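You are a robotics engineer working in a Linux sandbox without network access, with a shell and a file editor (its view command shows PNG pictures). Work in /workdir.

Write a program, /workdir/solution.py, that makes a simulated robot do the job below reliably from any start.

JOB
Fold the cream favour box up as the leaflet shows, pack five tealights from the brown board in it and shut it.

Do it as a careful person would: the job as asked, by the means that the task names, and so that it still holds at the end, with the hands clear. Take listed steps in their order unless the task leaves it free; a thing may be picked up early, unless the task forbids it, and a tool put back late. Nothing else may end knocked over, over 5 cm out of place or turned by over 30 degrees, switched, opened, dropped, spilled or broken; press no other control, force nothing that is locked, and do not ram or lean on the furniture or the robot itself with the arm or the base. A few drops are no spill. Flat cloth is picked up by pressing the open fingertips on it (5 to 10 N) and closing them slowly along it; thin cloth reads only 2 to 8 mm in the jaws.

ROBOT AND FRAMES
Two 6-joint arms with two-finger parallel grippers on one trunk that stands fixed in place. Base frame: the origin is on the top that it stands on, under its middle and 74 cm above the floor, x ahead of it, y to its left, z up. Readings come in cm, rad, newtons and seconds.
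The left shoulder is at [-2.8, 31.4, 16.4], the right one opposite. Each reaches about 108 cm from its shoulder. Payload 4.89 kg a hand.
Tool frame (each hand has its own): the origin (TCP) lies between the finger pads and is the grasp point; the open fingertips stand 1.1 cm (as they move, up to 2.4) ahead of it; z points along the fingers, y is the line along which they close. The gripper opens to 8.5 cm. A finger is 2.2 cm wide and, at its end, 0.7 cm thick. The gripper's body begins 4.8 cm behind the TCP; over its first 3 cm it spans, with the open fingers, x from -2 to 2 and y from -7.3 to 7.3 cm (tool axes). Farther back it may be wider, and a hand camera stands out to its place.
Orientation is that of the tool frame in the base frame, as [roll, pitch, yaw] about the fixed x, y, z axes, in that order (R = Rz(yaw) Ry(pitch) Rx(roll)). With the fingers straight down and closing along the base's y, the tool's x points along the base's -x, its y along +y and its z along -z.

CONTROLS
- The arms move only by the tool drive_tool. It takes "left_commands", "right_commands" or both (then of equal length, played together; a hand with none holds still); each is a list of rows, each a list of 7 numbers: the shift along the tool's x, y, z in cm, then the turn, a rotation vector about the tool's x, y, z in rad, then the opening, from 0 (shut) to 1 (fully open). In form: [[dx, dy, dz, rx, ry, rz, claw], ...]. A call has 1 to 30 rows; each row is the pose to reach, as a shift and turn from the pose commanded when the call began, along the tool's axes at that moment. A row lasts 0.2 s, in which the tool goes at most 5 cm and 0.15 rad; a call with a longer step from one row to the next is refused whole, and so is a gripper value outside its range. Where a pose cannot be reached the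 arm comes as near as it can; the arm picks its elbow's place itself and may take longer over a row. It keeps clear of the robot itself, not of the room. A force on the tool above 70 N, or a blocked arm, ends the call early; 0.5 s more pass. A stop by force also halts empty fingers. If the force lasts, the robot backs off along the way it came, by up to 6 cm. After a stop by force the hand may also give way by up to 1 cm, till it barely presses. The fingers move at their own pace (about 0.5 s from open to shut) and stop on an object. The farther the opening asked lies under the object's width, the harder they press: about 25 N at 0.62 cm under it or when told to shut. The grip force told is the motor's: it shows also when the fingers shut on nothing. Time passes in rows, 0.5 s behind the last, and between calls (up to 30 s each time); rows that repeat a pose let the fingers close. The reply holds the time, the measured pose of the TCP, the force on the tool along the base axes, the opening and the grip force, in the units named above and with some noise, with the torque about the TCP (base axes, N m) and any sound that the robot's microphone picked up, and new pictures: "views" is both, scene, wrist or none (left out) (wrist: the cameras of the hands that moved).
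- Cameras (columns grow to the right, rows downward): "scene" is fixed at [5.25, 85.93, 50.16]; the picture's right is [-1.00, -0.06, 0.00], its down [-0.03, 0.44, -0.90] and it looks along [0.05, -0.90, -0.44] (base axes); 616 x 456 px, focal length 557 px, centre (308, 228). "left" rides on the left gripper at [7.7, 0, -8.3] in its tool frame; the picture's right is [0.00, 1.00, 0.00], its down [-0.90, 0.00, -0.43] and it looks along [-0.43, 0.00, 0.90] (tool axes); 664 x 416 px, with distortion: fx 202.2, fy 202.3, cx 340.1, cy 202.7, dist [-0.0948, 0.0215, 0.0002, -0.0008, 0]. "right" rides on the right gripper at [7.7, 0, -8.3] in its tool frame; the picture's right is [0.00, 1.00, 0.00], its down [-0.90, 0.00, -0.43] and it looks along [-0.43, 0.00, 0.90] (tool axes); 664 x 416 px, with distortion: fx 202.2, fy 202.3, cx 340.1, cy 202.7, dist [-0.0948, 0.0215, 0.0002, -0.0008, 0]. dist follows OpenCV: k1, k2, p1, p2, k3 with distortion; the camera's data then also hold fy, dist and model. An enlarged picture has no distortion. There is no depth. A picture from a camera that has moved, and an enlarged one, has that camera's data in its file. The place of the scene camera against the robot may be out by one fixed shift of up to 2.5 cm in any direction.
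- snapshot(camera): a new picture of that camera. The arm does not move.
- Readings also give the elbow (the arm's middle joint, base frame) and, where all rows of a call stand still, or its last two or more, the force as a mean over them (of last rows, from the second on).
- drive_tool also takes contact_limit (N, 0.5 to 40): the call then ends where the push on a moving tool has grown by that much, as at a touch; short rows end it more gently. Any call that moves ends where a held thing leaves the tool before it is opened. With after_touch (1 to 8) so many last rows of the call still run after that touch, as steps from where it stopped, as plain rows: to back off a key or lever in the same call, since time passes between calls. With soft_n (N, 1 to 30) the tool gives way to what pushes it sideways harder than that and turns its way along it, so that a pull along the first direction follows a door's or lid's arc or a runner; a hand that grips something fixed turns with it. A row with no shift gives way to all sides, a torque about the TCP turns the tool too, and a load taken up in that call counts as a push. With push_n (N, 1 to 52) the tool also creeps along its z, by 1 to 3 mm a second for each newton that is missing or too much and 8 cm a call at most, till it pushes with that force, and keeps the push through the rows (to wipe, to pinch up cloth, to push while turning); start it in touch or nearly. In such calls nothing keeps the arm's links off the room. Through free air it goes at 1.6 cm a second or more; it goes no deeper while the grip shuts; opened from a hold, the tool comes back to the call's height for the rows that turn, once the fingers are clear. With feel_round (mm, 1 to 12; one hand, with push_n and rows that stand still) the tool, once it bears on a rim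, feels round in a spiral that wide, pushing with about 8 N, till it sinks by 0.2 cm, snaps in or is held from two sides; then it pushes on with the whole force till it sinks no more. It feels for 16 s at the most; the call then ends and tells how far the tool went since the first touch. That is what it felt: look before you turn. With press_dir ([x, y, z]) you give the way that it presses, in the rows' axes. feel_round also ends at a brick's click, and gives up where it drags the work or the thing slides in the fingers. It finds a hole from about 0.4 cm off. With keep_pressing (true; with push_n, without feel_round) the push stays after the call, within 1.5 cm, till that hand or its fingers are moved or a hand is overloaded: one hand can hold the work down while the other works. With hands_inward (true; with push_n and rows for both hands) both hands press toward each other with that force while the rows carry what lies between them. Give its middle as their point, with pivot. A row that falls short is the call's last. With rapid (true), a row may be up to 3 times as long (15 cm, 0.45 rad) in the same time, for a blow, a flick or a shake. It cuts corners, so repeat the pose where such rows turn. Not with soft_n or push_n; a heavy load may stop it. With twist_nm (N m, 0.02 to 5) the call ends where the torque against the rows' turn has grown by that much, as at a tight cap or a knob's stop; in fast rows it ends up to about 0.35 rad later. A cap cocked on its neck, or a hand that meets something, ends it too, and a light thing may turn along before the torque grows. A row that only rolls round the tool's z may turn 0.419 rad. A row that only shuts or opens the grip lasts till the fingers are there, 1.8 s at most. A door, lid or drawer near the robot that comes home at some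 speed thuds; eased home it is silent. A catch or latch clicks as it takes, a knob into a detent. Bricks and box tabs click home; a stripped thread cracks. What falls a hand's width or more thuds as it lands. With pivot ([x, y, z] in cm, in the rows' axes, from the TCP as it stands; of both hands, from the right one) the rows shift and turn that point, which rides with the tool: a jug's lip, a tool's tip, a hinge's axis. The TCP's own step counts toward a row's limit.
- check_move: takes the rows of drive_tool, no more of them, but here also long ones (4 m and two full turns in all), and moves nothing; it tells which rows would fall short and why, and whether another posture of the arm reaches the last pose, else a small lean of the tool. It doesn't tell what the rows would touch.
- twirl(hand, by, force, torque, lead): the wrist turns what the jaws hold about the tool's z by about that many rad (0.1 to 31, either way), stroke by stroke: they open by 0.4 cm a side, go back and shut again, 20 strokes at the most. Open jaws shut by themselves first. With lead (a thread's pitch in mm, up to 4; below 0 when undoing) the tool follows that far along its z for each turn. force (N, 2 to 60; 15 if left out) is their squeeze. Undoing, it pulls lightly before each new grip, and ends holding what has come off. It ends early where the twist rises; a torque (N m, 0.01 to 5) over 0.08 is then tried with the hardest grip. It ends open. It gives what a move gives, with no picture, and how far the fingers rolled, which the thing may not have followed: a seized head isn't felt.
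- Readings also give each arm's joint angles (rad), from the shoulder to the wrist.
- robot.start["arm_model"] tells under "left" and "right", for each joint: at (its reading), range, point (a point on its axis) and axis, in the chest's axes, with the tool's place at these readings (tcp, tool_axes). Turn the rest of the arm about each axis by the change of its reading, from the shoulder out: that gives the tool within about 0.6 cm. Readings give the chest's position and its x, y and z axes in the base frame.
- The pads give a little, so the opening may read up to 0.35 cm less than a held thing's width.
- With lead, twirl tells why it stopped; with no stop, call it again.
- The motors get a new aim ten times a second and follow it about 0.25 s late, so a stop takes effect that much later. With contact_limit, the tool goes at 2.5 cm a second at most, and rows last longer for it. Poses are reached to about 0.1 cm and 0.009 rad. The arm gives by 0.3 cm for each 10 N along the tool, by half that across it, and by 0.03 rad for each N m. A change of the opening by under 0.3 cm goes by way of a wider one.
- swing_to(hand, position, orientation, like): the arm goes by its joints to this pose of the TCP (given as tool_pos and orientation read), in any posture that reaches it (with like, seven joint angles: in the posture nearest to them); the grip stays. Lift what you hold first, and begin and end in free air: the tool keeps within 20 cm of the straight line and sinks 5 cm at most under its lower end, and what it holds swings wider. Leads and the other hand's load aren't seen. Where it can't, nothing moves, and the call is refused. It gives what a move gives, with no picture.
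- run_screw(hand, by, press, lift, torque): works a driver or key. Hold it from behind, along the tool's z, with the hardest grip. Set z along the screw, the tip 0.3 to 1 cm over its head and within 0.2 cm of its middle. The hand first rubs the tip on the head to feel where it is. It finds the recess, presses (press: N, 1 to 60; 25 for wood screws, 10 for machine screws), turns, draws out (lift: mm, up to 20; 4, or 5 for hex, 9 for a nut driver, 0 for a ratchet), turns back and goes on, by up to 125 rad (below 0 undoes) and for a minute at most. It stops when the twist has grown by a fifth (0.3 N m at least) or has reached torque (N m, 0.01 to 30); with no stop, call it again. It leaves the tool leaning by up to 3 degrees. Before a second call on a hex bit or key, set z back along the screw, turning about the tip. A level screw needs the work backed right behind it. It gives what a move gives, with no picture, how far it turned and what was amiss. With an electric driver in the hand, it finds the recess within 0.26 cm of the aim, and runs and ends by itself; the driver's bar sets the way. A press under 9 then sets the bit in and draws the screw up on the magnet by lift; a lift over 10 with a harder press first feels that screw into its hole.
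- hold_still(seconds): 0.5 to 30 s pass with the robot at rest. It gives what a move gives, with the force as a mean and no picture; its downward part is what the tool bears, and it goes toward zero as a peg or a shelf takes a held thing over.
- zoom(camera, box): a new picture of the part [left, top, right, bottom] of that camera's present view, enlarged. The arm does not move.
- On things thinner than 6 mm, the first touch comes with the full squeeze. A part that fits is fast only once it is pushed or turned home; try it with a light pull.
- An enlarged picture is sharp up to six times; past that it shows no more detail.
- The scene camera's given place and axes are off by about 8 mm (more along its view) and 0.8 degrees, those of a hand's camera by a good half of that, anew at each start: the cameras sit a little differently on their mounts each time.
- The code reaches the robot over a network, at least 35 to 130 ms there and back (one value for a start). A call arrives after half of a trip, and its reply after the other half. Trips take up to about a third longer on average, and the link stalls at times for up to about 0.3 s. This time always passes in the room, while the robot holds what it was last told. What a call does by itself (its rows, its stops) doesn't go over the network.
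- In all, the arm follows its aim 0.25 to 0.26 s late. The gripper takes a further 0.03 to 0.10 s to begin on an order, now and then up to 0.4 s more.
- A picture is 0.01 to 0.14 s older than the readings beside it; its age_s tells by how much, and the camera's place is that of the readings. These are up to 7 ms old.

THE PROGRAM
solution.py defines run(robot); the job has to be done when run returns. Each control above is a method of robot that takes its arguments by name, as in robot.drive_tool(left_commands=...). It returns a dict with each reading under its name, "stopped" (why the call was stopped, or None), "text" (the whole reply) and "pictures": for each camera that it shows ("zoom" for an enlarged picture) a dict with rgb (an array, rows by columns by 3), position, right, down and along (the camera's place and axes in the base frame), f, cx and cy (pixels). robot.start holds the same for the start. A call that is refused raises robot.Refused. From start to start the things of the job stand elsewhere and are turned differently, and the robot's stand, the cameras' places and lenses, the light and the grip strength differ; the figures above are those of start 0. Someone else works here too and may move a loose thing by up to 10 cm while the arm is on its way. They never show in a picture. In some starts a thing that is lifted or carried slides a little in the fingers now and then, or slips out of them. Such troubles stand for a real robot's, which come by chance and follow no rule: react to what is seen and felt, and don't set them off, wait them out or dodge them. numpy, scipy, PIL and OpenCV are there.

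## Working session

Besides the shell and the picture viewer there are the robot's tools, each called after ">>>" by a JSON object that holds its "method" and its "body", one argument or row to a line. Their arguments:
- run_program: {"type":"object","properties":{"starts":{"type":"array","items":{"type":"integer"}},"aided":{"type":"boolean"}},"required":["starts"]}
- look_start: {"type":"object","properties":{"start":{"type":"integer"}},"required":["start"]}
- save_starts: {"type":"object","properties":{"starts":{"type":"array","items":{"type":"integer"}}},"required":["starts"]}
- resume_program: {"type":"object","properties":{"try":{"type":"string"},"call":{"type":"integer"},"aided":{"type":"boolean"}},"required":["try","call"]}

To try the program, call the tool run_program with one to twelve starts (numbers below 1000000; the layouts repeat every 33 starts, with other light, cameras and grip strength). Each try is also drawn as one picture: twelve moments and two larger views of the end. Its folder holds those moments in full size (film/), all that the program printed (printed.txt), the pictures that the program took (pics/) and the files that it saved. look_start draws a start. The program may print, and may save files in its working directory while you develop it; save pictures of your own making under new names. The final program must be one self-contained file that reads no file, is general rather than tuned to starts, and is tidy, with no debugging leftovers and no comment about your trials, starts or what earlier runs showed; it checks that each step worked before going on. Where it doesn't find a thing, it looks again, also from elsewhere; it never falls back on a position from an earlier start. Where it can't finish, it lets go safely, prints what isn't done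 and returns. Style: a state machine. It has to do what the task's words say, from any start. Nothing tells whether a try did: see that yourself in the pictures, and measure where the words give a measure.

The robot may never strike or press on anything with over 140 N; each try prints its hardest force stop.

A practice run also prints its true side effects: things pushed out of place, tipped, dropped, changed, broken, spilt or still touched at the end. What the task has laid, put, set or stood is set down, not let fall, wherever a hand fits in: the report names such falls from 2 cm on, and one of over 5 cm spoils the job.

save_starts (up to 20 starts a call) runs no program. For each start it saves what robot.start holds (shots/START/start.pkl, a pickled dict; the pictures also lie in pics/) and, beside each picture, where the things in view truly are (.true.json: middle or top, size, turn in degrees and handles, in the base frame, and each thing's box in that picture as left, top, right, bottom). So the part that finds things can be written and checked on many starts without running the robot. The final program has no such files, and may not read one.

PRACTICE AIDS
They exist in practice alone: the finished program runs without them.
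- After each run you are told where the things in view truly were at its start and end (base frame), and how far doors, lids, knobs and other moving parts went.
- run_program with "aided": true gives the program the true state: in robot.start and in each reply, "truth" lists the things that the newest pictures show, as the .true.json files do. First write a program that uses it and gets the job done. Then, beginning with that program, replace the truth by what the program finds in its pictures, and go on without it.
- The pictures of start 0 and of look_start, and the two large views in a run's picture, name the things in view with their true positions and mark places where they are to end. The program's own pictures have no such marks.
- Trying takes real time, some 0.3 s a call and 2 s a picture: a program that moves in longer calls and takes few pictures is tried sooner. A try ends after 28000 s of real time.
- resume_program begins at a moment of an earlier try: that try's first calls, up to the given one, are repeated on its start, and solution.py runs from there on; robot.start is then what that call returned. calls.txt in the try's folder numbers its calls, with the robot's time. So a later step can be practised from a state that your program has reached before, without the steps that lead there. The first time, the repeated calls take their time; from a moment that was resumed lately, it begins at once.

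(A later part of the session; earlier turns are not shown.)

```bash
cd /workdir; cat src/c_see.py src/c_eyes.py
```

```text
# ---------------------------------------------------------------- reading pictures

GRIPPER_OUTLINE = np.array([(322, 224), (362, 224), (368, 262), (580, 416), (104, 416), (316, 262)])


class View:
    """A hand camera's picture. Each colour is a layer: 1 on it, -1 off it, 0 where the robot hides things."""

    def __init__(self, picture, arm, robot_parts):
        self.arm, self.picture = arm, picture
        self.axes = np.array([picture[key] for key in ('right', 'down', 'along')]).T
        r, g, b = np.moveaxis(100 * np.log(picture['rgb'].astype('f') + 6), -1, 0)
        self.sharp = np.dstack([(r + g + b) / 3, (r + g) / 2 - b, r - g])
        soft = cv2.GaussianBlur(self.sharp, (0, 0), 1)
        light = soft[..., 0] - np.percentile(soft[..., 0], 90)
        if arm.white is None:
            bright = soft[light > -25]
            counts, levels = np.histogram(bright[:, 1], 80, (-20, 20))
            arm.white = np.median(bright[abs(bright[:, 1] - levels[ndimage.gaussian_filter(counts, 2).argmax()]) < 2], 0)
        yellow, red = soft[..., 1] - arm.white[1], soft[..., 2] - arm.white[2]
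        purple, brown = (yellow < -14) & (red > 6), (yellow > 12) & (red > 4 + .42 * yellow)
        hidden = np.uint8((light < -125) & (yellow < 9) | (yellow < -7) & ~ndimage.binary_dilation(purple, iterations=3))
        hidden, robot = cv2.morphologyEx(hidden, cv2.MORPH_OPEN, np.ones((3, 3))), np.zeros_like(hidden)
        cv2.fillPoly(robot, [GRIPPER_OUTLINE], int(arm.pose.w < 1))
        for spheres, radii in robot_parts:
            for (u, v), size in zip(self.pixels(spheres), .7 * radii / norm(spheres - self.origin())):
                if size < .8:
                    cv2.circle(robot, (int(u), int(v)), int(picture['f'] * size), 1, -1)
        seen = 1 - cv2.dilate(hidden | robot, np.ones((5, 5))).astype('f')
        cream = np.where(brown, -1, np.clip((yellow - 4.5 + np.minimum(light + 25, 0) / 12) / 2, -1, 1))
        self.layers = {name: (seen * layer).astype('f') for name, layer in dict(
            seen=1, cream=cream * ~purple, brown=2. * brown - 1 + purple, purple=2. * purple - 1).items()}

    def origin(self):
        return self.picture['position'] + self.axes @ self.arm.camera_error[:3]

    def pixels(self, points):
        picture, (k1, k2, p1, p2, _) = self.picture, self.picture['dist']
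        rays = (points - self.origin()) @ (self.axes @ rot(self.arm.camera_error[3:], norm(self.arm.camera_error[3:])))
        depth = np.maximum(rays[..., 2], .3 * norm(rays[..., :2]) + 1e-6)
        x, y = rays[..., 0] / depth, rays[..., 1] / depth
        r2 = x * x + y * y
        scale = 1 + r2 * (k1 + k2 * r2) + 2 * (p1 * y + p2 * x)
        return vec(picture['f'] * (x * scale + p2 * r2) + picture['cx'], picture['fy'] * (y * scale + p1 * r2) + picture['cy'])

    def colour(self, name, points):
        return sample(self.layers[name], self.pixels(points))

    def edge_strength(self, points, directions, lines, reach):
        """Look across edges for a sharp step or, where lines is set, a dark line. Returns the pixels,
        the pixel shift of one step across, and the strength at each step within reach."""
        at = self.pixels(points)
        along = self.pixels(points + .1 * directions) - at
        size = np.maximum(.5, .08 * self.picture['f'] / norm(points - self.origin()))[:, None]
        across = unit(along)[:, ::-1] * [1, -1] * size
        line = at[:, None] + np.arange(-reach - 6, reach + 7)[:, None] * across[:, None]
        profile = sum(sample(self.sharp, line + k * along[:, None]) for k in (-3, -1, 1, 3))[..., :2] / [-90, 24]

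        def near(k):
            return profile[:, 6 + k:profile.shape[1] - 6 + k]
        step = np.maximum(abs(near(2) - near(-2)) - .35 * abs(near(6) - near(-6)), 0)
        ridge = np.maximum(near(0) - (near(3) + near(-3)) / 2, 0)
        strength = np.where(lines[:, None], ridge.sum(-1), 1.4 * step.sum(-1))
        seen = sample(self.layers['seen'], line[:, reach + 2:reach + 11:4]).min(1) > .99
        return at, across, strength, seen & (norm(along) > .4 * size[:, 0])


def sample(image, pixels):
    flat = pixels.reshape(-1, 2).astype('f')
    rows = np.resize(flat, (len(flat) // 256 + 1, 256, 2))
    values = cv2.remap(image, rows, None, cv2.INTER_LINEAR)
    return values.reshape(-1, *image.shape[2:])[:len(flat)].reshape(pixels.shape[:-1] + image.shape[2:])


def grid(xs, ys, z=0.):
    return vec(*np.meshgrid(xs, ys), z).reshape(-1, 3)


class Pattern:
    """Points of a thing that have a colour (sign 1) or lack it (sign -1). A miss counts strictness times."""

    def __init__(self, colour, inside, outside=np.zeros((0, 3)), strictness=1):
        self.colour, self.points, self.strictness = colour, np.r_[inside, outside], strictness
        self.signs = np.r_[np.ones(len(inside)), -np.ones(len(outside)) * len(inside) / max(len(outside), 1)] / len(inside)

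    def values(self, views, places):
        world = to_world(places, self.points)
        return np.concatenate([view.colour(self.colour, world) * self.signs for view in views], -1) / len(views)

    def score(self, views, places):
        values = self.values(views, places)
        return np.minimum(values, self.strictness * values).sum(-1)

    def agreement(self, views, place):
        """How much of the pattern is in sight, and how well that part agrees (-1 to 1)."""
        values = self.values(views, place)
        return abs(values).sum() / abs(self.signs).sum(), values.sum() / (abs(values).sum() + 1e-6)

    def locate(self, views, middle, span, rng, first=1500):
        """The best place within a span: the most promising of many random ones are searched around."""
        def score(places, _=None):
            return np.concatenate([self.score(views, part) for part in np.array_split(places, len(places) // 400)])

        def around(place, near):
            return search(score, place - np.minimum(span, near), place + np.minimum(span, near), rng, [400] * 4)
        places = rng.uniform(np.subtract(middle, span), np.add(middle, span), (first, 3))
        found = [around(place, [6, 6, 20]) for place in places[np.argsort(-score(places))[:first // 1500]]]
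        return around(max(found, key=lambda result: result[0])[1], [2, 2, 6])[1]


def leaflet_pattern():
    def face(points):
        return vec(points[:, 0], points[:, 1] * .551 - LEAFLET[1], points[:, 1] * .834)
    drawings = [(x, y) for y in (14.7, 23.5) for x in (-15.2, -5, 5.1)] + [(15.2, 24)]
    inside = [grid([x - 2, x, x + 2], [y - 1, y + 1]) for x, y in drawings]
    inside += [grid([x - 3, x, x + 3], [4.4, 7]) for x in (-10.3, 10.1)]
    paper = [grid([-19, -17, -3.5, 0, 4, 16.5, 19], [3, 7]), grid(np.arange(-18, 19, 4), [10.4, 19.2, 27.7]),
             grid([12, 15, 18], [13, 16])]
    return Pattern('cream', face(np.concatenate(inside)), face(np.concatenate(paper)), 3)


def board_pattern():
    rim = [vec(*along(rect(-8.5 - d, 8.5 + d, -12 - d, 12 + d), 2.5).T, BOARD[2]) for d in (-.8, -2, .4, 1.6)]
    return Pattern('brown', np.r_[rim[0], rim[1]], np.r_[rim[2], rim[3]])


def find_lights(views, middle, half, height):
    """Tealights within half of a point, as purple discs on a map of the level of their middles."""
    offsets = np.arange(-half, half, .15)
    points = vec(*np.meshgrid(offsets + middle[0], offsets + middle[1]), height)
    purple = [view.colour('purple', points) for view in views]
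    purple = sum(purple) / np.maximum(sum(abs(layer) for layer in purple), 1)
    radius = .15 * norm(vec(*np.mgrid[-18:19, -18:19]))
    disc = np.clip(2.2 - radius, 0, .8) - .15 * (abs(radius - 2.45) < .25)
    response, found = cv2.filter2D(purple, -1, disc / disc[disc > 0].sum(), borderType=cv2.BORDER_CONSTANT), []
    while response.max() > .4:
        peak = points[np.unravel_index(response.argmax(), response.shape)]
        distance = norm(points - peak)
        weights = np.maximum(response - response.max() + .1, 0) * (distance < 1.2)
        found.append(np.tensordot(weights, points, 2) / weights.sum())
        response[distance < 3.3] = -1
    return np.reshape(found, (-1, 3))


def find_table(views):
    """The table's middle. Its front edge is the nearest long line where the pictures turn dark."""
    def drops(points, out):
        def light(view, step):
            return sample(view.sharp, view.pixels(points + step * out))[..., 0]
        return sum(np.clip(light(view, -1) - light(view, 1) - 15, 0, 40) * (view.colour('brown', points + out) < .5)
                   for view in views).sum(0)

    xs, ys = np.arange(15, 80, .5), np.arange(-9, 9, .5)
    ahead = drops(vec(*np.meshgrid(xs, np.arange(-55, 56, 2)), 0), X)
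    first = np.argmax(ahead > .5 * ahead.max())
    front = xs[first + ahead[first:first + 5].argmax()]
    lines = vec(*np.meshgrid(ys, front - np.arange(2, 20))[::-1], 0)
    return np.array([front - TABLE[0], ys[sum(drops(lines + side * TABLE[1] * Y, side * Y) for side in (-1, 1)).argmax()]])


class BoxModel:
    """The box's edges and faces, and how they fit some views."""

    def __init__(self):
        self.names = list(PANELS)
        self.borders = np.zeros((len(PANELS), max(len(panel.outline) for panel in PANELS.values()), 3))
        rows = []
        for i, panel in enumerate(PANELS.values()):
            corners = vec(*np.array(panel.outline).T, 0)
            for j, (a, b) in enumerate(zip(corners, np.roll(corners, -1, 0))):
                direction, n = unit(b - a), int(norm(b - a) / 1.1 + .3)
                out = cross(direction, Z) * np.sign(cross(direction, Z) @ (a - corners.mean(0)))
                self.borders[i, j] = *out[:2], -out @ a
                rows += [(i, a + (b - a) * (k + .5) / n, direction, out) for k in range(n)]
        self.owner, self.point, self.direction, self.out = map(np.array, zip(*rows))
        beyond = self.inside(self.point + .1 * self.out)
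        self.hinge = np.where(beyond.any(0), np.maximum(beyond.argmax(0), self.owner), 0)
        self.fill = np.r_[grid(np.arange(-13.2, 14, 2.4), np.arange(-17.3, 28.5, 2.27), CARD / 2)]
        covered = self.inside(self.fill, .3)
        self.fill, self.fill_owner = self.fill[covered.any(0)], covered.argmax(0)[covered.any(0)]

    def inside(self, points, margin=0.):
        """For each panel, which of these points of the blank (or of its own list) lie in it."""
        return (points[..., :2] @ np.swapaxes(self.borders[..., :2], 1, 2) + self.borders[:, None, :, 2]
                + margin * norm(self.borders[:, None, :, :2]) <= 0).all(-1)

    def frames(self, place, state):
        """Each panel's turn and shift from the blank into the world."""
        frames = {None: (rot_z(place[2]), place * [1, 1, 0])}
        for name, panel in PANELS.items():
            (R, t), hinge = frames[panel.parent], panel.hinge + CARD / 2 * Z
            turn = R @ rot(vec(panel.out[1], -panel.out[0], 0), state[name]) if state.get(name) else R
            frames[name] = turn, t + (R - turn) @ hinge
        return map(np.array, zip(*list(frames.values())[1:]))

    def pattern(self, state):
        R, t = self.frames(np.zeros(3), state)
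        return Pattern('cream', thinned(apply(R[self.fill_owner], self.fill) + t[self.fill_owner]))

    def edges(self, view, place, state, reach):
        """The edge points in sight: their panels, their places on the blank, and what edge_strength finds."""
        R, t = self.frames(place, state)
        eyes = apply(np.swapaxes(R, 1, 2), view.origin() - t) - CARD / 2 * Z
        toward = unit(eyes[self.owner] - self.point)
        face, bend = np.sign(toward[:, 2:]), np.array([state.get(name, 0) for name in self.names])[self.hinge]
        lines = np.where(self.hinge > 0, abs(bend) < 15, (toward * self.out).sum(-1) > .25)
        local = self.point + CARD / 2 * (Z + face * (Z * ((self.hinge > 0) | ~lines)[:, None]
                                                     - self.out * np.clip(bend / 90, -1, 1)[:, None]))
        world = apply(R[self.owner], local) + t[self.owner]
        rays = (world - view.origin()) @ R
        share = -eyes[:, 2:] / np.where(abs(rays[..., 2]) < 1e-6, 1e-6, rays[..., 2])
        blocked = self.inside(eyes[:, None] + share[..., None] * rays) & (share > 0) & ((1 - share) * norm(rays) > .1)
        blocked[self.owner, np.arange(len(world))] = False
        rows = ~blocked.any(0)
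        *found, seen = view.edge_strength(world[rows], apply(R[self.owner], self.direction)[rows], lines[rows], reach)
        return [part[seen] for part in (self.owner[rows], self.hinge[rows], local[rows], *found)]

    def support(self, views, place, state):
        """Per panel, the evidence for this shape and the most that its edges in sight could give."""
        evidence, most = np.zeros((2, len(PANELS)))
        R, t = self.frames(place, state)
        for view in views:
            owner, hinge, _, _, _, strength = self.edges(view, place, state, 2)
            weight = np.where(hinge > 0, .25, 1)
            np.add.at(evidence, owner, weight * (np.minimum((strength * [.6, .9, 1, .9, .6]).max(1), .9) - .4))
            np.add.at(most, owner, weight * .5)
            cream = view.colour('cream', apply(R[self.fill_owner], self.fill) + t[self.fill_owner])
            np.add.at(evidence, self.fill_owner, np.minimum(cream, 0) * .7)
        return evidence, most

    def score(self, views, place, state):
        """The evidence for a shape, and how well its outline holds the card in sight."""
        R, t = self.frames(place, state)
        total = self.support(views, place, state)[0].sum()
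        for view in views:
            outline = np.int32(view.pixels(apply(R[self.owner], self.point) + t[self.owner]).round())
            covered = np.zeros_like(view.layers['cream'])
            for i in range(len(PANELS)):
                cv2.fillPoly(covered, [outline[self.owner == i]], 1)
            pixel_area = (view.origin()[2] / view.picture['f']) ** 2
            total += .3 * pixel_area * (covered * (view.layers['cream'] - .3 * view.layers['seen'])).sum()
        return total

    def quality(self, views, place, state):
        """How much better the edges fit here than a little beside: about 0.7 if right and 0.1 if wrong."""
        evidence, most = np.sum(self.support(views, place, state), 1)
        beside = [self.support(views, place + step, state)[0].sum() for step in grid([-.5, .5], [-.5, .5])]
        return (evidence - np.mean(beside) + 3) / (most + 5)

    def refine(self, views, place, state, spreads, reaches=(10, 6, 3), arms=(), firmness=.5):
        """Fit the place, the panels' angles within their spreads, and these arms' cameras to the edges."""
        names = list(spreads)
        start = np.r_[place, [state.get(name, 0) for name in names], np.zeros(6 * len(arms))]
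        spread = np.r_[np.array([1, 1, 4]) / firmness, list(spreads.values()), ([.4] * 3 + [.5] * 3) * len(arms)]
        values = np.r_[start[:3 + len(names)], *(arm.camera_error for arm in arms)]

        def unpack(values):
            for arm, error in zip(arms, values[3 + len(names):].reshape(-1, 6)):
                arm.camera_error = error
            return values[:3], {**state, **dict(zip(names, values[3:]))}

        def misses(values):
            R, t = self.frames(*unpack(values))
            return np.concatenate([((view.pixels(apply(R[owner], local) + t[owner]) - at) * across).sum(-1)
                                   for view, owner, local, at, across in matches])

        for reach in reaches:
            matches, weights = [], []
            for view in views:
                owner, hinge, local, at, across, strength = self.edges(view, *unpack(values), reach)
                steps = np.arange(-reach, reach + 1)
                peak = (np.sqrt(strength) * np.exp(-.5 * (steps / reach) ** 2)).argmax(1)
                around = strength ** 2 * (abs(steps - steps[peak, None]) <= 2) + 1e-9
                at = at + across * (around @ steps / around.sum(1))[:, None]
                matches.append((view, owner, local, at, across / norm(across)[:, None] ** 2))
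                weights.append(np.clip(strength[np.arange(len(at)), peak] - .15, 0, .8) * np.where(hinge > 0, .3, 1))
            miss = misses(values)
            slopes = np.array([(misses(values + .01 * step) - miss) / .01 for step in np.eye(len(values))]).T
            change = 0 * values
            for scale in (reach, reach / 2, max(reach / 4, 1), 1):
                weight = .5 * np.concatenate(weights) / (1 + ((miss + slopes @ change) / scale) ** 2) ** 2
                change = -np.linalg.solve(slopes.T * weight @ slopes + np.diag(spread ** -2),
                                          slopes.T * weight @ miss + (values - start) / spread ** 2)
            values = values + change
        return unpack(values)

    def fit(self, views, place, state, worked):
        """The evidence, place and state that result from a guess. Panels that do not fit are tried at all angles."""
        fixed = LATCHED if LATCHED.items() <= state.items() else {}

        def refine(place, state, reaches):
            spreads = {name: 15 if name in worked else 3 for name in state if abs(state[name]) > 4 and name not in fixed}
            return self.refine(views, place, {name: state[name] for name in [*spreads, *fixed]}, spreads, reaches)

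        guess = state
        place, state = refine(place, state, (12, 7, 4))
        for _ in range(2):
            evidence, most = self.support(views, place, state)
            doubtful = [name for name, got, could in zip(PANELS, evidence, most)
                        if name in {*worked, *state} - {*fixed} and got < could * (.5 if name in worked else .1) - 1]
            before = state
            for name in doubtful:
                trials = [state] + [{**state, name: angle} for angle in range(-45 * ('ear' in name), 136, 5)]
                values = [self.score(views, place, trial) for trial in trials]
                values[0] += 1 if name in worked else 3
                state = trials[np.argmax(values)]
            if state is before:
                break
            place, state = refine(place, state, (6, 3))
        surprise = sum(min(abs(state.get(name, 0) - guess.get(name, 0)) / 10, 2) for name in PANELS)
        return self.score(views, place, state) - surprise, place, state

    def read(self, views, place, states, worked, rng):
        """The best fit from some guessed states, starting at a place and at wherever the card shows."""
        starts = []
        for state in states:
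            for start in (place, self.pattern(state).locate(views, place, [16, 16, 45], rng)):
                start = self.refine(views, start, state, {}, (12, 6))[0]
                starts.append((self.score(views, start, state), start, state))
        starts.sort(key=lambda start: -start[0])
        distinct = [start for i, start in enumerate(starts) if not any(
            start[2] is other[2] and norm(start[1] - other[1]) < .5 for other in starts[:i])]
        return max((self.fit(views, start, state, worked) for _, start, state in distinct[:3]), key=lambda fit: fit[0])


# ---------------------------------------------------------------- looking

class Eyes:
    """Keeps the room up to date from the hands' cameras."""

    def __init__(self, rig):
        self.rig, self.room, self.model = rig, rig.room, BoxModel()
        self.patterns = {'leaflet': leaflet_pattern(), 'board': board_pattern()}
        self.seen_state = {}

    def view(self, arm):
        picture = self.rig.call('snapshot', camera=arm.name)['pictures'][arm.name]
        mast = [(np.insert(np.linspace(a, b, 20), 1, 0, 1), radius) for a, b, radius in MAST]
        return View(picture, arm, [(arm.spheres()[:HAND], RADII[:HAND]), (self.rig.other(arm).spheres(), RADII), *mast])

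    def overview(self, roll, x):
        rig = self.rig
        for arm in sorted(rig.arms, key=lambda arm: -arm.side * arm.pose.p[1]):
            rig.travel(arm, Pose(vec(x, -18 * arm.side, 46), rot_z(roll * arm.side) @ frame(-Z, Y), 0.))
        return [self.view(arm) for arm in rig.arms]

    def survey(self, x):
        """Find everything from high over the table. Returns the views."""
        room, rng = self.room, self.rig.rng
        ahead = self.overview(0, x)
        views = ahead + self.overview(90, x)
        room.table = find_table(ahead)
        for name, pattern in {**self.patterns, 'box': self.model.pattern(room.state)}.items():
            places = [pattern.locate(views, [*room.table, 0], [TABLE[0], 45, 180], rng, 12000)]
            if getattr(room, name) is not None:
                places.insert(0, pattern.locate(views, getattr(room, name), [14, 14, 45], rng))
            place = places[np.argmax(pattern.score(views, np.array(places)) - .05 * np.arange(len(places)))]
            DEV.log('  found', name, place, np.round(pattern.agreement(views, place), 2))  #DEV
            share, agreement = pattern.agreement(views, place)
            if share < .15 or agreement < .6:
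                raise Trouble(f'the {name} is not in sight')
            setattr(room, name, place)
        lights = self.lights_near(views, room.table, TABLE[1])
        room.lights = lights[~room.in_box(lights) & (room.table_gap(lights) > -1)]
        return views

    def calibrate(self, views):
        """Two low views of the flat blank by a hand, turned opposite ways, show how its camera really sits."""
        room = self.room
        for arm in self.rig.arms:
            yaws = np.arange(0, 360, 30)
            for _ in range(2):
                pose = self.look_pose([arm], yaws, (22, 28, 34))[1]
                if pose:
                    self.go_look(arm, pose)
                    views = views + [self.view(arm)]
                    yaws = np.degrees(np.arctan2(pose.R[1, 0], pose.R[0, 0])) + np.arange(-60, 61, 30)
        place = self.model.pattern({}).locate(views[-1:], room.box, [3, 3, 8], self.rig.rng)
        room.box = self.model.refine(views, place, {}, {}, (16, 12, 8, 5, 3, 3), self.rig.arms)[0]
        DEV.log('  calibrated', room.box, *[a.camera_error for a in self.rig.arms], np.round([self.model.quality([v], room.box, {}) for v in views], 2))  #DEV
        if min(self.model.quality([view], room.box, {}) for view in views[4:]) < .3:
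            for arm in self.rig.arms:
                arm.camera_error = np.zeros(6)
            raise Trouble('the views of the blank do not agree')

    def target(self):
        return to_world(self.room.box, 3 * Y[None])[0]

    def look_pose(self, arms, yaws, heights):
        """The best arm and pose from which to see the box; the pose is None if there is none."""
        rig, best = self.rig, (0, None, None)
        for arm in arms:
            choices = np.array([(yaw, lean, height) for height in heights for yaw in yaws for lean in (0, -15, 15, -30)])
            yaw, lean, height = choices.T
            R = rot_z(yaw) @ frame(vec(0, sind(lean), -cosd(lean)), Y)
            poses = Pose(self.target() - height[:, None] * R[..., 2] - 3 * R[..., 0], R, 0 * yaw)
            q, usable = inverse(arm.side, poses)
            costs = .06 * (height - heights[0]) + .03 * abs(lean) + .1 * abs(q - arm.q).max(1) + .4 * (arm is not arms[0])
            for i in np.argsort(costs):
                if usable[i] and 3 - costs[i] > best[0]:
                    pose = Pose(poses.p[i], R[i], 0.)
                    best = max(best, (min(rig.path_gap(arm, [pose]), 3) - costs[i], arm, pose), key=lambda option: option[0])
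        return best[1:]

    def go_look(self, arm, pose):
        """Bring a hand to a pose, with the other arm out of its view."""
        rig = self.rig
        idle, spheres = rig.other(arm), rig.spheres_at(arm, [pose])[0]
        sight = np.array(chain(self.target(), pose.p, 5))
        if arm_gap(spheres, idle.spheres()).min() < 5 or gaps(idle.spheres()[ELBOW:], RADII[ELBOW:], sight, 0) < 14:
            rig.park(idle, spheres)
        rig.travel(arm, pose)

    def guesses(self):
        """States that the last piece of work may have left the box in."""
        room = self.room
        yield room.state
        for names, outcomes in ((FRONT, ((0, 0, 0), (20, 10, 40), (48, 52, 20), (48, 52, 60), (85, 70, 75))),
                                (['back wall', 'lid'], ((0, 0), (12, 10), (28, 0), (52, 52), (75, 65), (88, 78)))):
            if room.worked & set(names):
                yield from ({**self.seen_state, **dict(zip(names, angles))} for angles in outcomes)

    def view_box(self, favourite):
        """Measure the box's place and folds from above. Returns the view."""
        rig, room, model = self.rig, self.room, self.model
        for yaws in ((0, 180, 20, -20, 160, 200), (60, 90, 120, 240, 270, 300)):
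            arm, pose = self.look_pose([favourite, rig.other(favourite)], room.box[2] + np.array(yaws), (24, 29, 34))
            if not pose:
                continue
            self.go_look(arm, pose)
            views = [self.view(arm)]
            _, place, state = model.read(views, room.box, list(self.guesses()), room.worked, rig.rng)
            DEV.viewed(self, views, place, state)  #DEV
            if model.quality(views, place, state) > .35:
                if front_closed(state):
                    state.update(LATCHED)
                room.box, room.state, room.worked, self.seen_state = place, state, set(), state
                return views[0]
        raise Trouble('the box is not as expected')

    def confirm_box(self, arms, tolerance):
        """Check from where the hands are that the box has not moved."""
        room, model = self.room, self.model
        views = [self.view(arm) for arm in arms]
        place = model.refine(views, room.box, room.state, {}, (10, 6, 3), firmness=2)[0]
        DEV.confirmed(self, views, place)  #DEV
        moved, room.box = norm((place - room.box) * [1, 1, .2]), place
        if moved > tolerance or model.quality(views, place, room.state) < .3:
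            raise Trouble('the box has moved')

    def confirm_room(self, view):
        for name, pattern in self.patterns.items():
            share, agreement = pattern.agreement([view], getattr(self.room, name))
            DEV.log('  still', name, round(share, 2), round(agreement, 2))  #DEV
            if share > .4 and agreement < .4:
                raise Trouble(f'the {name} has moved')

    def lights_near(self, views, middle, half):
        """The middles of the tealights near a point, on the board or beside it."""
        lights = []
        for point in find_lights(views, middle, half, BOARD[2] + WAX_LEVEL):
            on_board = (abs(to_local(self.room.board, point[None])[0, :2]) < BOARD[:2]).all()
            lights += [point] if on_board else list(find_lights(views, point, 4, WAX_LEVEL)[:1])
        return np.reshape(lights, (-1, 3)) + (LIGHT_HEIGHT / 2 - WAX_LEVEL) * Z

    def find_light(self, arm, expected, tolerance):
        """Where a tealight is, seen from close by."""
        lights = self.lights_near([self.view(arm)], expected, 6)
        DEV.lit(expected, lights)  #DEV
        lights = lights[norm(lights - expected) < tolerance]
        if not len(lights):
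            raise Trouble('a tealight has moved')
        return lights[0]

    def packed_lights(self, view):
        """The tealights in the box, in its frame."""
        lights = find_lights([view], self.room.box, 13, CARD + WAX_LEVEL)
        return to_local(self.room.box, lights[self.room.in_box(lights)])[:, :2]
```

```bash
cd /workdir; cat src/d_plan.py src/g_job.py
```

```text
# ---------------------------------------------------------------- planning the folds
# A Mark says where the working fingertip's leading corner is to be, in the box frame.

Mark = namedtuple('Mark', 'point state width normal roll lean', defaults=(0., None, 0., 0.))
HOVER, WALL_HEIGHT, WALL_MIDDLE = 9, 5.6, -6.7
# How far a panel is bent, and where it then comes to rest.
BENDS = {**dict.fromkeys(SIDES, (161, 90)), **dict.fromkeys(EARS, (150, 87)),
         **dict.fromkeys(WINGS, (166, 92)), 'flap': (133, 76)}
LID_FLAT = {'back wall': 0, 'lid': 0}
FLAP_IN = 115  # bent so far, the flap passes well inside the front wall


def shifted_mark(mark, step):
    return mark._replace(point=mark.point + step)


def hovering(mark):
    return mark._replace(point=np.r_[mark.point[:2], max(HOVER, mark.point[2] + 3)])


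class Task:
    """Something to do at the box. A stance is a vector of the choices left free, within self.bounds;
    self.swept are the box's points during the work."""

    leeway = 1.5  # added to the gap round the swept points

    def clearance(self, room, side, place, stances, floor):
        """The smallest gap that each stance leaves; those under floor need not be exact."""
        raise NotImplementedError

    def plan(self, room, place, rng):
        """The best (clearance, stance, working side) with the box at a place."""
        swept, best = room.box_gap(place[None], self.swept)[0] + self.leeway, (-20, None, 0)
        for side in (1, -1) if place[1] > 0 else (-1, 1):
            if best[0] < min(1.9, swept) > 0:
                found = search(lambda stances, floor: self.clearance(room, side, place, stances, floor),
                               *self.bounds, rng, [600] + [160] * 11, 2.2, -5)
                best = max(best, (min(found[0], swept), found[1], side), key=lambda option: option[0])
        return best


class Ways:
    """Where the box can be slid to: a grid of places round the present one, and the cost of getting
    to each. The flat blank, which is dragged under the fingertips, cannot be turned."""

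    def __init__(self, room):
        self.room, self.maps = room, {}
        turns = np.arange(-180, 181, 6) if standing_sides(room.state) else [0]
        self.places = room.box + vec(*np.meshgrid(1.5 * np.arange(-16, 17), 1.5 * np.arange(-24, 25), turns, indexing='ij'))
        self.here = 16, 24, len(turns) // 2
        gap = np.minimum(self.gaps(box_points(room.state)), room.table_gap(self.places) - 7)
        step = np.where(gap > min(.3, gap[self.here] - .3), 1 + 3 * np.maximum(1.5 - gap, 0), np.inf)
        self.cost = np.full(gap.shape, np.inf)
        self.cost[self.here] = 0
        for _ in range(60):
            self.cost = np.minimum(self.cost, ndimage.minimum_filter(self.cost, 3, mode='nearest') + step)

    def gaps(self, points):
        """The room round these points of the box at every place, read from a half-centimetre map of each level."""
        levels, steps = np.round(points[:, 2]), np.arange(-140, 141) / 2
        cells = (self.room.box * [1, 1, 0] + vec(*np.meshgrid(steps, steps, indexing='ij'), 0)).reshape(-1, 3)
        for z in set(levels) - set(self.maps):
            self.maps[z] = self.room.box_gap(cells, z * Z[None]).reshape(len(steps), -1)
        indices = np.round(2 * to_world(self.places[0, 0] * Z, points)[..., :2]).astype(int) + 140
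        return np.dstack([least(*(self.maps[z][i - 48:i + 49:3, j - 72:j + 73:3] for (i, j), z in zip(turned, levels)))
                          for turned in indices])

    def way_to(self, index):
        way, neighbours = [np.array(index)], np.indices((3, 3, 3)).reshape(3, -1).T - 1
        while self.cost[tuple(way[-1])] > 0:
            near = np.clip(way[-1] + neighbours, 0, np.subtract(self.cost.shape, 1))
            way.append(near[np.argmin(self.cost[tuple(near.T)] + .01 * norm(near - self.here))])
        return self.places[tuple(np.array(way[::-1]).T)]

    def choices(self, task):
        """Ways to places worth trying for a task: near, roomy and well ahead of the robot, and unlike those tried."""
        x, y, _ = components(self.places)
        gap, index = self.gaps(task.swept) + task.leeway, self.here
        badness = np.where(gap < 1, np.inf, .04 * self.cost + .2 * np.maximum(22 - x, 0)
                           + .1 * np.maximum(abs(y) - 6, 0) + 2 * np.maximum(2.3 - gap, 0))
        while True:
            distance = norm((self.places - self.places[index]) * [1, 1, .25])
            badness += np.where(distance < 2.5, np.inf, 2 * np.maximum(1 - distance / 14, 0))
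            index = np.unravel_index(badness.argmin(), badness.shape)
            if np.isinf(badness[index]):
                return
            yield self.way_to(index)


class Fold(Task):
    """A two-handed fold. Its stance: where along the edge the finger works, its lean outward and
    sideways, its roll; where the other hand presses, its lean and roll."""

    def __init__(self, name, out, marks, along=(0, 0), hold=(-6.5, 6.5, -4.5, 4.5), lean=(-10, -2),
                 rolls=(90, 270), offset=5., on_wall=False, guided=()):
        self.name, self.out, self.across = name, out, cross(Z, out)
        self.marks, self.held = marks + [mark for mark, _ in guided], len(marks)
        self.guides = [point for _, point in guided]
        self.rolls, self.offset, self.on_wall = np.array(rolls, float), offset, on_wall
        self.hover = 5 if on_wall else HOVER
        self.bounds = np.array([along, lean, (-25, 25), (0, len(rolls) - .001), hold[:2], hold[2:],
                                (-.6, .6), (-.6, -.3 if on_wall else .6), (-180, 180)], float).T
        shapes = [box_points(mark.state) for mark in self.marks]
        self.swept = thinned(np.concatenate(shapes))
        self.shapes = [raised(shape) for shape in shapes]
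        self.swept_held = thinned(np.concatenate(self.shapes[:self.held]))
        if on_wall:
            self.swept_held = np.r_[self.swept_held[self.swept_held[:, 2] > 6.5], [-50 * Z]]

    def work(self, stance, mark):
        """The working hand's pose. As it rolls for a pinch, it also comes upright."""
        tilt = np.tan(np.radians(stance[..., 1:3] * [1 - mark.roll / 90, 1] + [mark.lean, 0]))
        roll = self.rolls[stance[..., 3].astype(int)] + mark.roll * np.sign(stance[..., 3] - 2)
        R = frame(-Z - tilt @ [self.out, self.across], rot_z(roll) @ self.out)
        corners = TIP_CORNERS @ np.swapaxes(R, -1, -2)
        if mark.normal is None:
            lead = np.take_along_axis(corners, (corners @ (self.out + Z)).argmin(-1)[..., None, None], -2)[..., 0, :]
            lead = lead - mark.width / 2 * R[..., 1] * np.sign(R[..., 1] @ self.out)[..., None]
        else:
            reach = (corners @ mark.normal).max(-1) + np.maximum(0, -2 * R[..., 2] @ mark.normal)
            lead = reach[..., None] * mark.normal
        return tip_at(mark.point - lead + stance[..., :1] * abs(self.across), R, mark.width)

    @staticmethod
    def other_tip(stance, toward):
        """The other hand's axes, and its fingertip's corner that leads in a direction."""
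        R = frame(-vec(stance[..., 6], stance[..., 7], 1), rot_z(stance[..., 8]) @ Y)
        corners = TIP_CORNERS @ np.swapaxes(R, -1, -2)
        return R, np.take_along_axis(corners, (corners @ toward).argmax(-1)[..., None, None], -2)[..., 0, :]

    def hold(self, stance, height=0.):
        """The other hand's pose as it presses on flat card, or with its lowest corner on the front wall."""
        R, lowest = self.other_tip(stance, -Z)
        point = vec(stance[..., 4], stance[..., 5], (WALL_HEIGHT if self.on_wall else CARD) + height)
        return tip_at(point - lowest * [0, self.on_wall, 1], R, 0.)

    def guide(self, stance, point):
        """The other hand's pose as it pushes the lid's flap inward."""
        R, lead = self.other_tip(stance, Y - .2 * Z)
        return tip_at(point + stance[..., 4:5] * X - lead * [0, 1, 1], R, 0.)

    @staticmethod
    def reach(room, side, place, pose, shape, last):
        """An arm's spheres at a pose, the room round them, and its last joint's angle."""
        q, usable = inverse(side, pose_at(place, pose))
        spheres = forward(side, q, pose.w)[1]
        card = gaps(spheres[:, HAND:last], RADII[HAND:last], to_world(place, shape), 0)
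        gap = least(room.arm_gap(spheres), room.light_gap(spheres), 2 * card if last is None else card + 2)
        return spheres, np.where(usable, gap, -20), q[:, 5]

    def clearance(self, room, side, place, stances, floor):
        lean = norm(stances[:, 6:8])
        cost = .15 * lean ** 2 + 1e-4 * stances[:, 2] ** 2
        line = (self.marks[0].point + stances[:, :1] * abs(self.across)) @ self.across
        holder, gap, _ = self.reach(room, -side, place, self.hold(stances), self.swept_held, None)
        gap = least(gap, 2.5, 9 - 10 * lean, 2 + self.offset - abs(stances[:, 4:6] @ self.across[:2] - line))
        gap = np.minimum(gap, self.reach(room, -side, place, self.hold(stances, self.hover), self.shapes[0], None)[1] + .7)
        gap = np.minimum(gap, room.table_gap(pose_at(place, self.hold(stances)).p) - .5)
        if self.marks[0].point[2] < 1:
            pose = pose_at(place, self.work(stances, self.marks[0]))
            tip = pose.p + tip_length(0) * pose.R[..., 2]
            gap = least(gap, room.table_gap(tip) - .5, 2 * (room.board_gap(tip) - 1.8))
        rows, rolls = np.arange(len(stances)), np.zeros(len(stances))
        for i, (mark, shape) in enumerate(zip(self.marks, self.shapes)):
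            rows = rows[gap[rows] - cost[rows] > floor]
            if len(rows):
                worker, free, roll = self.reach(room, side, place, self.work(stances[rows], mark), shape, TIPS)
                free, rolls[rows] = np.where(i * abs(roll - rolls[rows]) > i * 3.2, -20, free), roll
                if i >= self.held:
                    holder[rows], room_left, _ = self.reach(
                        room, -side, place, self.guide(stances[rows], self.guides[i - self.held]), shape, TIPS)
                    free = np.minimum(free, room_left)
                gap[rows] = least(gap[rows], free, arm_gap(worker, holder[rows]))
        return gap - cost


class Edge:
    """Marks for a finger that works at the free edge of a panel. Under upright the edge rests against
    the finger's side, past upright the fingertip bears on the panel's outer face."""

    def __init__(self, name, state):
        self.name, self.state, self.panel = name, state, PANELS[name]

    def bent(self, angle, wall):
        if self.name == 'inner wall':
            return {**self.state, 'front wall': wall, 'wall top': angle * .55, 'inner wall': angle * .45}
        if self.name == 'lid':
            return {**self.state, 'back wall': wall, 'lid': angle}
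        state = {**self.state, self.name: angle}
        if self.name.endswith('side') and angle > 135:
            state.update({ear: 2 * (135 - angle) for ear in PANELS if PANELS[ear].parent == self.name})
        return state

    def __call__(self, angle, wall=0., overlap=1.1, push=0.):
        state, panel = self.bent(angle, wall), self.panel
        past = angle + wall > 90
        point = folded(self.name, panel.hinge + (panel.length - overlap * past) * panel.out, state)
        if not past:
            point[2] = max(point[2] - overlap, .1 if angle and overlap > .5 else -.1)
        return Mark(point - push * panel.out, state)


def flap_fold(name, state):
    edge, now, top = Edge(name, {**state, **LID_FLAT} if name in LID_FLAPS else state), state.get(name, 0), BENDS[name][0]
    marks = [edge(now, push=-1), edge(60), edge(110), edge(top), hovering(edge(now, push=-1)), hovering(edge(75, push=-1))]
    along = (18.7, 20.7) if name.endswith('wing') else (-5, 5)
    hold = (-6.5, 6.5, -4.5, 4.5) if name.endswith('side') else (-6, 6, 13.5, 22)
    return Fold(name, edge.panel.out, marks, along, hold)


class PinchFold(Fold):
    """The fingers hold a standing panel from above, at a point of the blank, and turn with it."""

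    def __init__(self, name, panel, point, up, state, angles, **options):
        self.panel, self.point, self.up, self.state = panel, point + CARD / 2 * Z, up, state
        self.now, self.top, self.rest = angles
        marks = [self.mark(self.now, 2.5), *(self.mark(angle) for angle in np.linspace(self.now, self.top, 5)[1:]),
                 hovering(self.mark(self.now, 2.5)), hovering(self.mark(self.rest, 2.5))]
        super().__init__(name, up, marks, lean=(0, 0), rolls=(0, 180), offset=30, **options)

    def bent(self, angle):
        return {**self.state, self.name: angle}

    def mark(self, angle, width=0.):
        state = self.bent(angle)
        point, higher, beside = folded(self.panel, [self.point, self.point + self.up, self.point + Z], state)
        return Mark(point, state, width, frame(point - higher, beside - point))

    def work(self, stance, mark):
        lean = frame(vec(sind(stance[..., 2]), 0, cosd(stance[..., 2])), Y)
        R = mark.normal @ lean @ rot_z(self.rolls[stance[..., 3].astype(int)])
        return tip_at(mark.point, R, CARD)._replace(w=mark.width)


class EarFold(PinchFold):
    """Held like this, an ear does not push its side over."""

    def __init__(self, name, state):
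        self.name, self.side = name, PANELS[name].parent
        up = PANELS[self.side].out
        hold = (-6.5, 6.5, -4.5, 10) if 'front' in name else (-6.5, 6.5, -10, 4.5)
        super().__init__(name, name, 11.7 * up + 10.3 * PANELS[name].out, up, state,
                         (state.get(name, 0), *BENDS[name]), hold=hold)

    def bent(self, angle):
        return {**super().bent(angle), self.side: np.interp(angle - self.now, (0, 30), (self.state[self.side], 89))}


class BackFold(PinchFold):
    """Lifts the lid by a wing. That breaks the back wall's crease, which a push on the lid would not."""

    def __init__(self, wing, state):
        self.name, up = 'back wall', PANELS[wing].out
        super().__init__(self.name, wing, 10.3 * up + 19.6 * Y, up, state, (state.get(self.name, 0), 62, 28),
                         hold=(-7, 7, WALL_MIDDLE, WALL_MIDDLE), on_wall=True)


def crease_mark(state, *angles):
    """Shut fingers on the inner wall, so near its crease that the narrow wall top bends instead."""
    state = {**state, **dict(zip(FRONT, angles))}
    return Mark(folded('inner wall', PANELS['inner wall'].hinge - .7 * Y, state), state, roll=90)


def pinch_mark(state, y, z, width, lean=0.):
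    """The inner finger's pad at (y, z), the outer one beyond the front wall."""
    return Mark(vec(0, y + .65, z), {**state, 'front wall': 90, 'wall top': 90, 'inner wall': 45}, width,
                roll=90, lean=lean)


def front_fold(state):
    edge, (wall, bend) = Edge('inner wall', state), front_angles(state)
    first, behind = edge(bend, wall, push=-1), crease_mark(state, 20, 10, 5)
    marks = [first, edge(70), edge(70, 40), edge(70, 86), hovering(first)] if wall < 30 else []
    marks += [hovering(behind)._replace(roll=45), hovering(behind), behind, crease_mark(state, 90, 90, 28),
              pinch_mark(state, -5.8, 6.2, 2.8, 30), pinch_mark(state, -2.6, 4.4, 4.2),
              pinch_mark(state, -5.8, 1, 1), hovering(pinch_mark(state, -5, 0, 3))]
    return Fold('inner wall', -Y, marks, (-2, 2), (-6.5, 6.5, 1.5, 5), (-8, -1), (90, 270, 90, 270), 6)


def lid_mark(state, lid, flap=None):
    """The finger on the closing lid; it leans away to leave room at the flap."""
    share = np.clip((lid - 15) / 25, 0, 1)
    return Edge('lid', {**state, 'flap': flap or state['flap']})(lid, 91, 1.9 + .7 * share)._replace(lean=22 * share)


def flap_point(lid, flap, distance=3.):
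    return folded('flap', PANELS['flap'].hinge + distance * Y, {'back wall': 90, 'lid': lid, 'flap': flap})


def lid_fold(state):
    edge, lid, wall = Edge('lid', state), state.get('lid', 0), state.get('back wall', 0)
    first = edge(lid, wall, 3.5, -2)
    marks = [first, edge(lid, (wall + 90) / 2, 2.5), edge(max(lid, 12), 90, 1.9), lid_mark(state, 42), hovering(first)]
    guided = [(lid_mark(state, 56), flap_point(56, 45)), (lid_mark(state, 56, FLAP_IN), flap_point(56, FLAP_IN)),
              (lid_mark(state, 74, FLAP_IN), flap_point(74, FLAP_IN, 2.1)), (lid_mark(state, 90, 90), vec(0, -11, 10)),
              (hovering(lid_mark(state, 90, 90)), vec(0, -11, 10))]
    return Fold('lid', Y, marks, (-2, 2), (-5, 5, WALL_MIDDLE, WALL_MIDDLE), offset=2.5, on_wall=True, guided=guided)

# ---------------------------------------------------------------- the job

TEALIGHTS = 5
# The least angle of a fold that is good, and of one that will do once it has been bent twice.
ENOUGH = {**dict.fromkeys(SIDES, (72, 55)), **dict.fromkeys(EARS, (72, 60)), **dict.fromkeys(WINGS, (82, 70)),
          'flap': (62, 50), 'back wall': (14, -90)}
MOST_TRIES, MOST_TROUBLES, MOST_TIME = 4, 14, 2600


class Job:
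    """The state machine: each state is a method that returns the next one. Every piece of work ends in
    inspect, which looks at the result and chooses what to do next; any trouble leads to recover."""

    def __init__(self, robot):
        self.room = Room()
        self.rig = Rig(robot, self.room)
        self.eyes = Eyes(self.rig)
        self.folder = Folder(self.rig, self.eyes)
        self.packer = Packer(self.folder)
        self.tries, self.packed = self.folder.tries, []
        self.surveys, self.just_surveyed, self.calibrated = 0, False, False

    def run(self):
        state = self.start
        while state:
            DEV.log('==', state.__name__, DEV.clock())  #DEV
            try:
                state = state()
            except Exception as trouble:
                print(f'{state.__name__}: {trouble}')
                DEV.trouble(trouble)  #DEV
                self.tries['troubles'] += 1
                state = self.recover

    def start(self):
        self.rig.draw_in()
        return self.survey

    def survey(self):
        """Each survey in a row looks from another place."""
        self.surveys, self.just_surveyed = self.surveys + 1, True
        views = self.eyes.survey((27, 22, 17)[self.surveys % 3])
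        if not self.calibrated:
            self.eyes.calibrate(views)
            self.calibrated = True
        return self.inspect

    def inspect(self):
        view = self.eyes.view_box(self.folder.worker)
        if not self.just_surveyed:
            self.surveys = 0
            self.eyes.confirm_room(view)
        self.just_surveyed = False
        if front_closed(self.room.state) and lid_angle(self.room.state) < 60:
            seen = self.eyes.packed_lights(view)
            hidden = [light for light in self.packed if (norm(seen - light) > 3).all()]
            self.packed = [*seen, *hidden][:max(len(seen), TEALIGHTS - len(self.room.lights))]
            DEV.log('  packed', seen.round(1).tolist(), len(hidden), len(self.room.lights))  #DEV
        return self.next_work() if self.rig.time < MOST_TIME else self.finish

    def unbent(self, names):
        return [name for name in names if self.room.state.get(name, 0) < ENOUGH[name][self.tries[name] >= 2]]

    def next_work(self):
        """The first step of the leaflet that is not done."""
        def work(step, names):
            return step if max(self.tries[name] for name in names) < MOST_TRIES else self.finish

        state = self.room.state
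        if not front_closed(state):
            if self.unbent(SIDES) and not any(self.tries[name] for name in EARS):
                return work(self.fold_side, self.unbent(SIDES))
            if self.unbent(EARS) and state.get('front wall', 0) < 30:
                return work(self.turn_ear, self.unbent(EARS))
            return work(self.fold_front, ['inner wall'])
        if not self.folder.clicked and self.tries['inner wall'] < 2:
            return self.fold_front
        if lid_angle(state) < 60:
            if self.unbent(LID_FLAPS):
                return work(self.fold_lid_flap, self.unbent(LID_FLAPS))
            if len(self.packed) < TEALIGHTS and len(self.room.lights):
                return self.pack
            if len(self.packed) < TEALIGHTS and self.surveys < 3:
                return self.survey
            if self.unbent(['back wall']):
                return self.raise_back
        if lid_angle(state) < 150:
            return work(self.shut_lid, ['lid'])
        return self.finish if self.is_shut() else work(self.press_lid, ['pressing'])

    def is_shut(self):
        return lid_angle(self.room.state) > 172

    def fold_side(self):
        self.folder.fold_flap(self.unbent(SIDES))
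        return self.inspect

    def turn_ear(self):
        self.folder.turn_ear(self.unbent(EARS))
        return self.inspect

    def fold_front(self):
        self.folder.fold_front()
        return self.inspect

    def fold_lid_flap(self):
        self.folder.fold_flap(self.unbent(LID_FLAPS))
        return self.inspect

    def pack(self):
        spot = free_spot(self.packed)
        self.packer.pack_one(spot)
        self.packed.append(spot[1][-1])
        return self.inspect

    def raise_back(self):
        self.folder.raise_back()
        return self.inspect

    def shut_lid(self):
        self.folder.shut_lid()
        return self.settle

    def press_lid(self):
        self.folder.press_lid()
        return self.settle

    def settle(self):
        """Give the card time to spring back before it is judged."""
        self.rig.call('hold_still', seconds=20)
        return self.inspect

    def recover(self):
        """Let go of everything, the working hand first, and look at the table afresh."""
        for step in (self.packer.put_back, *(lambda arm=arm: self.rig.withdraw(arm)
                                             for arm in sorted(self.rig.arms, key=lambda arm: arm.holding))):
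            try:
                step()
            except Trouble as trouble:
                print(f'recover: {trouble}')
                DEV.log('TROUBLE in recover', str(trouble)[:300])  #DEV
        self.packer.origin = None
        return self.survey if self.tries['troubles'] < MOST_TROUBLES and self.rig.time < MOST_TIME else self.finish

    def finish(self):
        state = self.room.state
        undone = ([] if front_closed(state) else ['the tray is not folded']) + [
            f'the {name} is not folded' for name in LID_FLAPS if not self.tries['lid'] and self.unbent([name])]
        undone += [f'only {len(self.packed)} tealights are packed'] * (len(self.packed) < TEALIGHTS)
        undone += ['the lid is not shut'] * (not self.is_shut())
        print('Not done: ' + '; '.join(undone) if undone else 'The box is folded, packed and shut.')
        DEV.log('END', undone, DEV.clock(), dict(self.tries))  #DEV


def run(robot):
    Job(robot).run()
```

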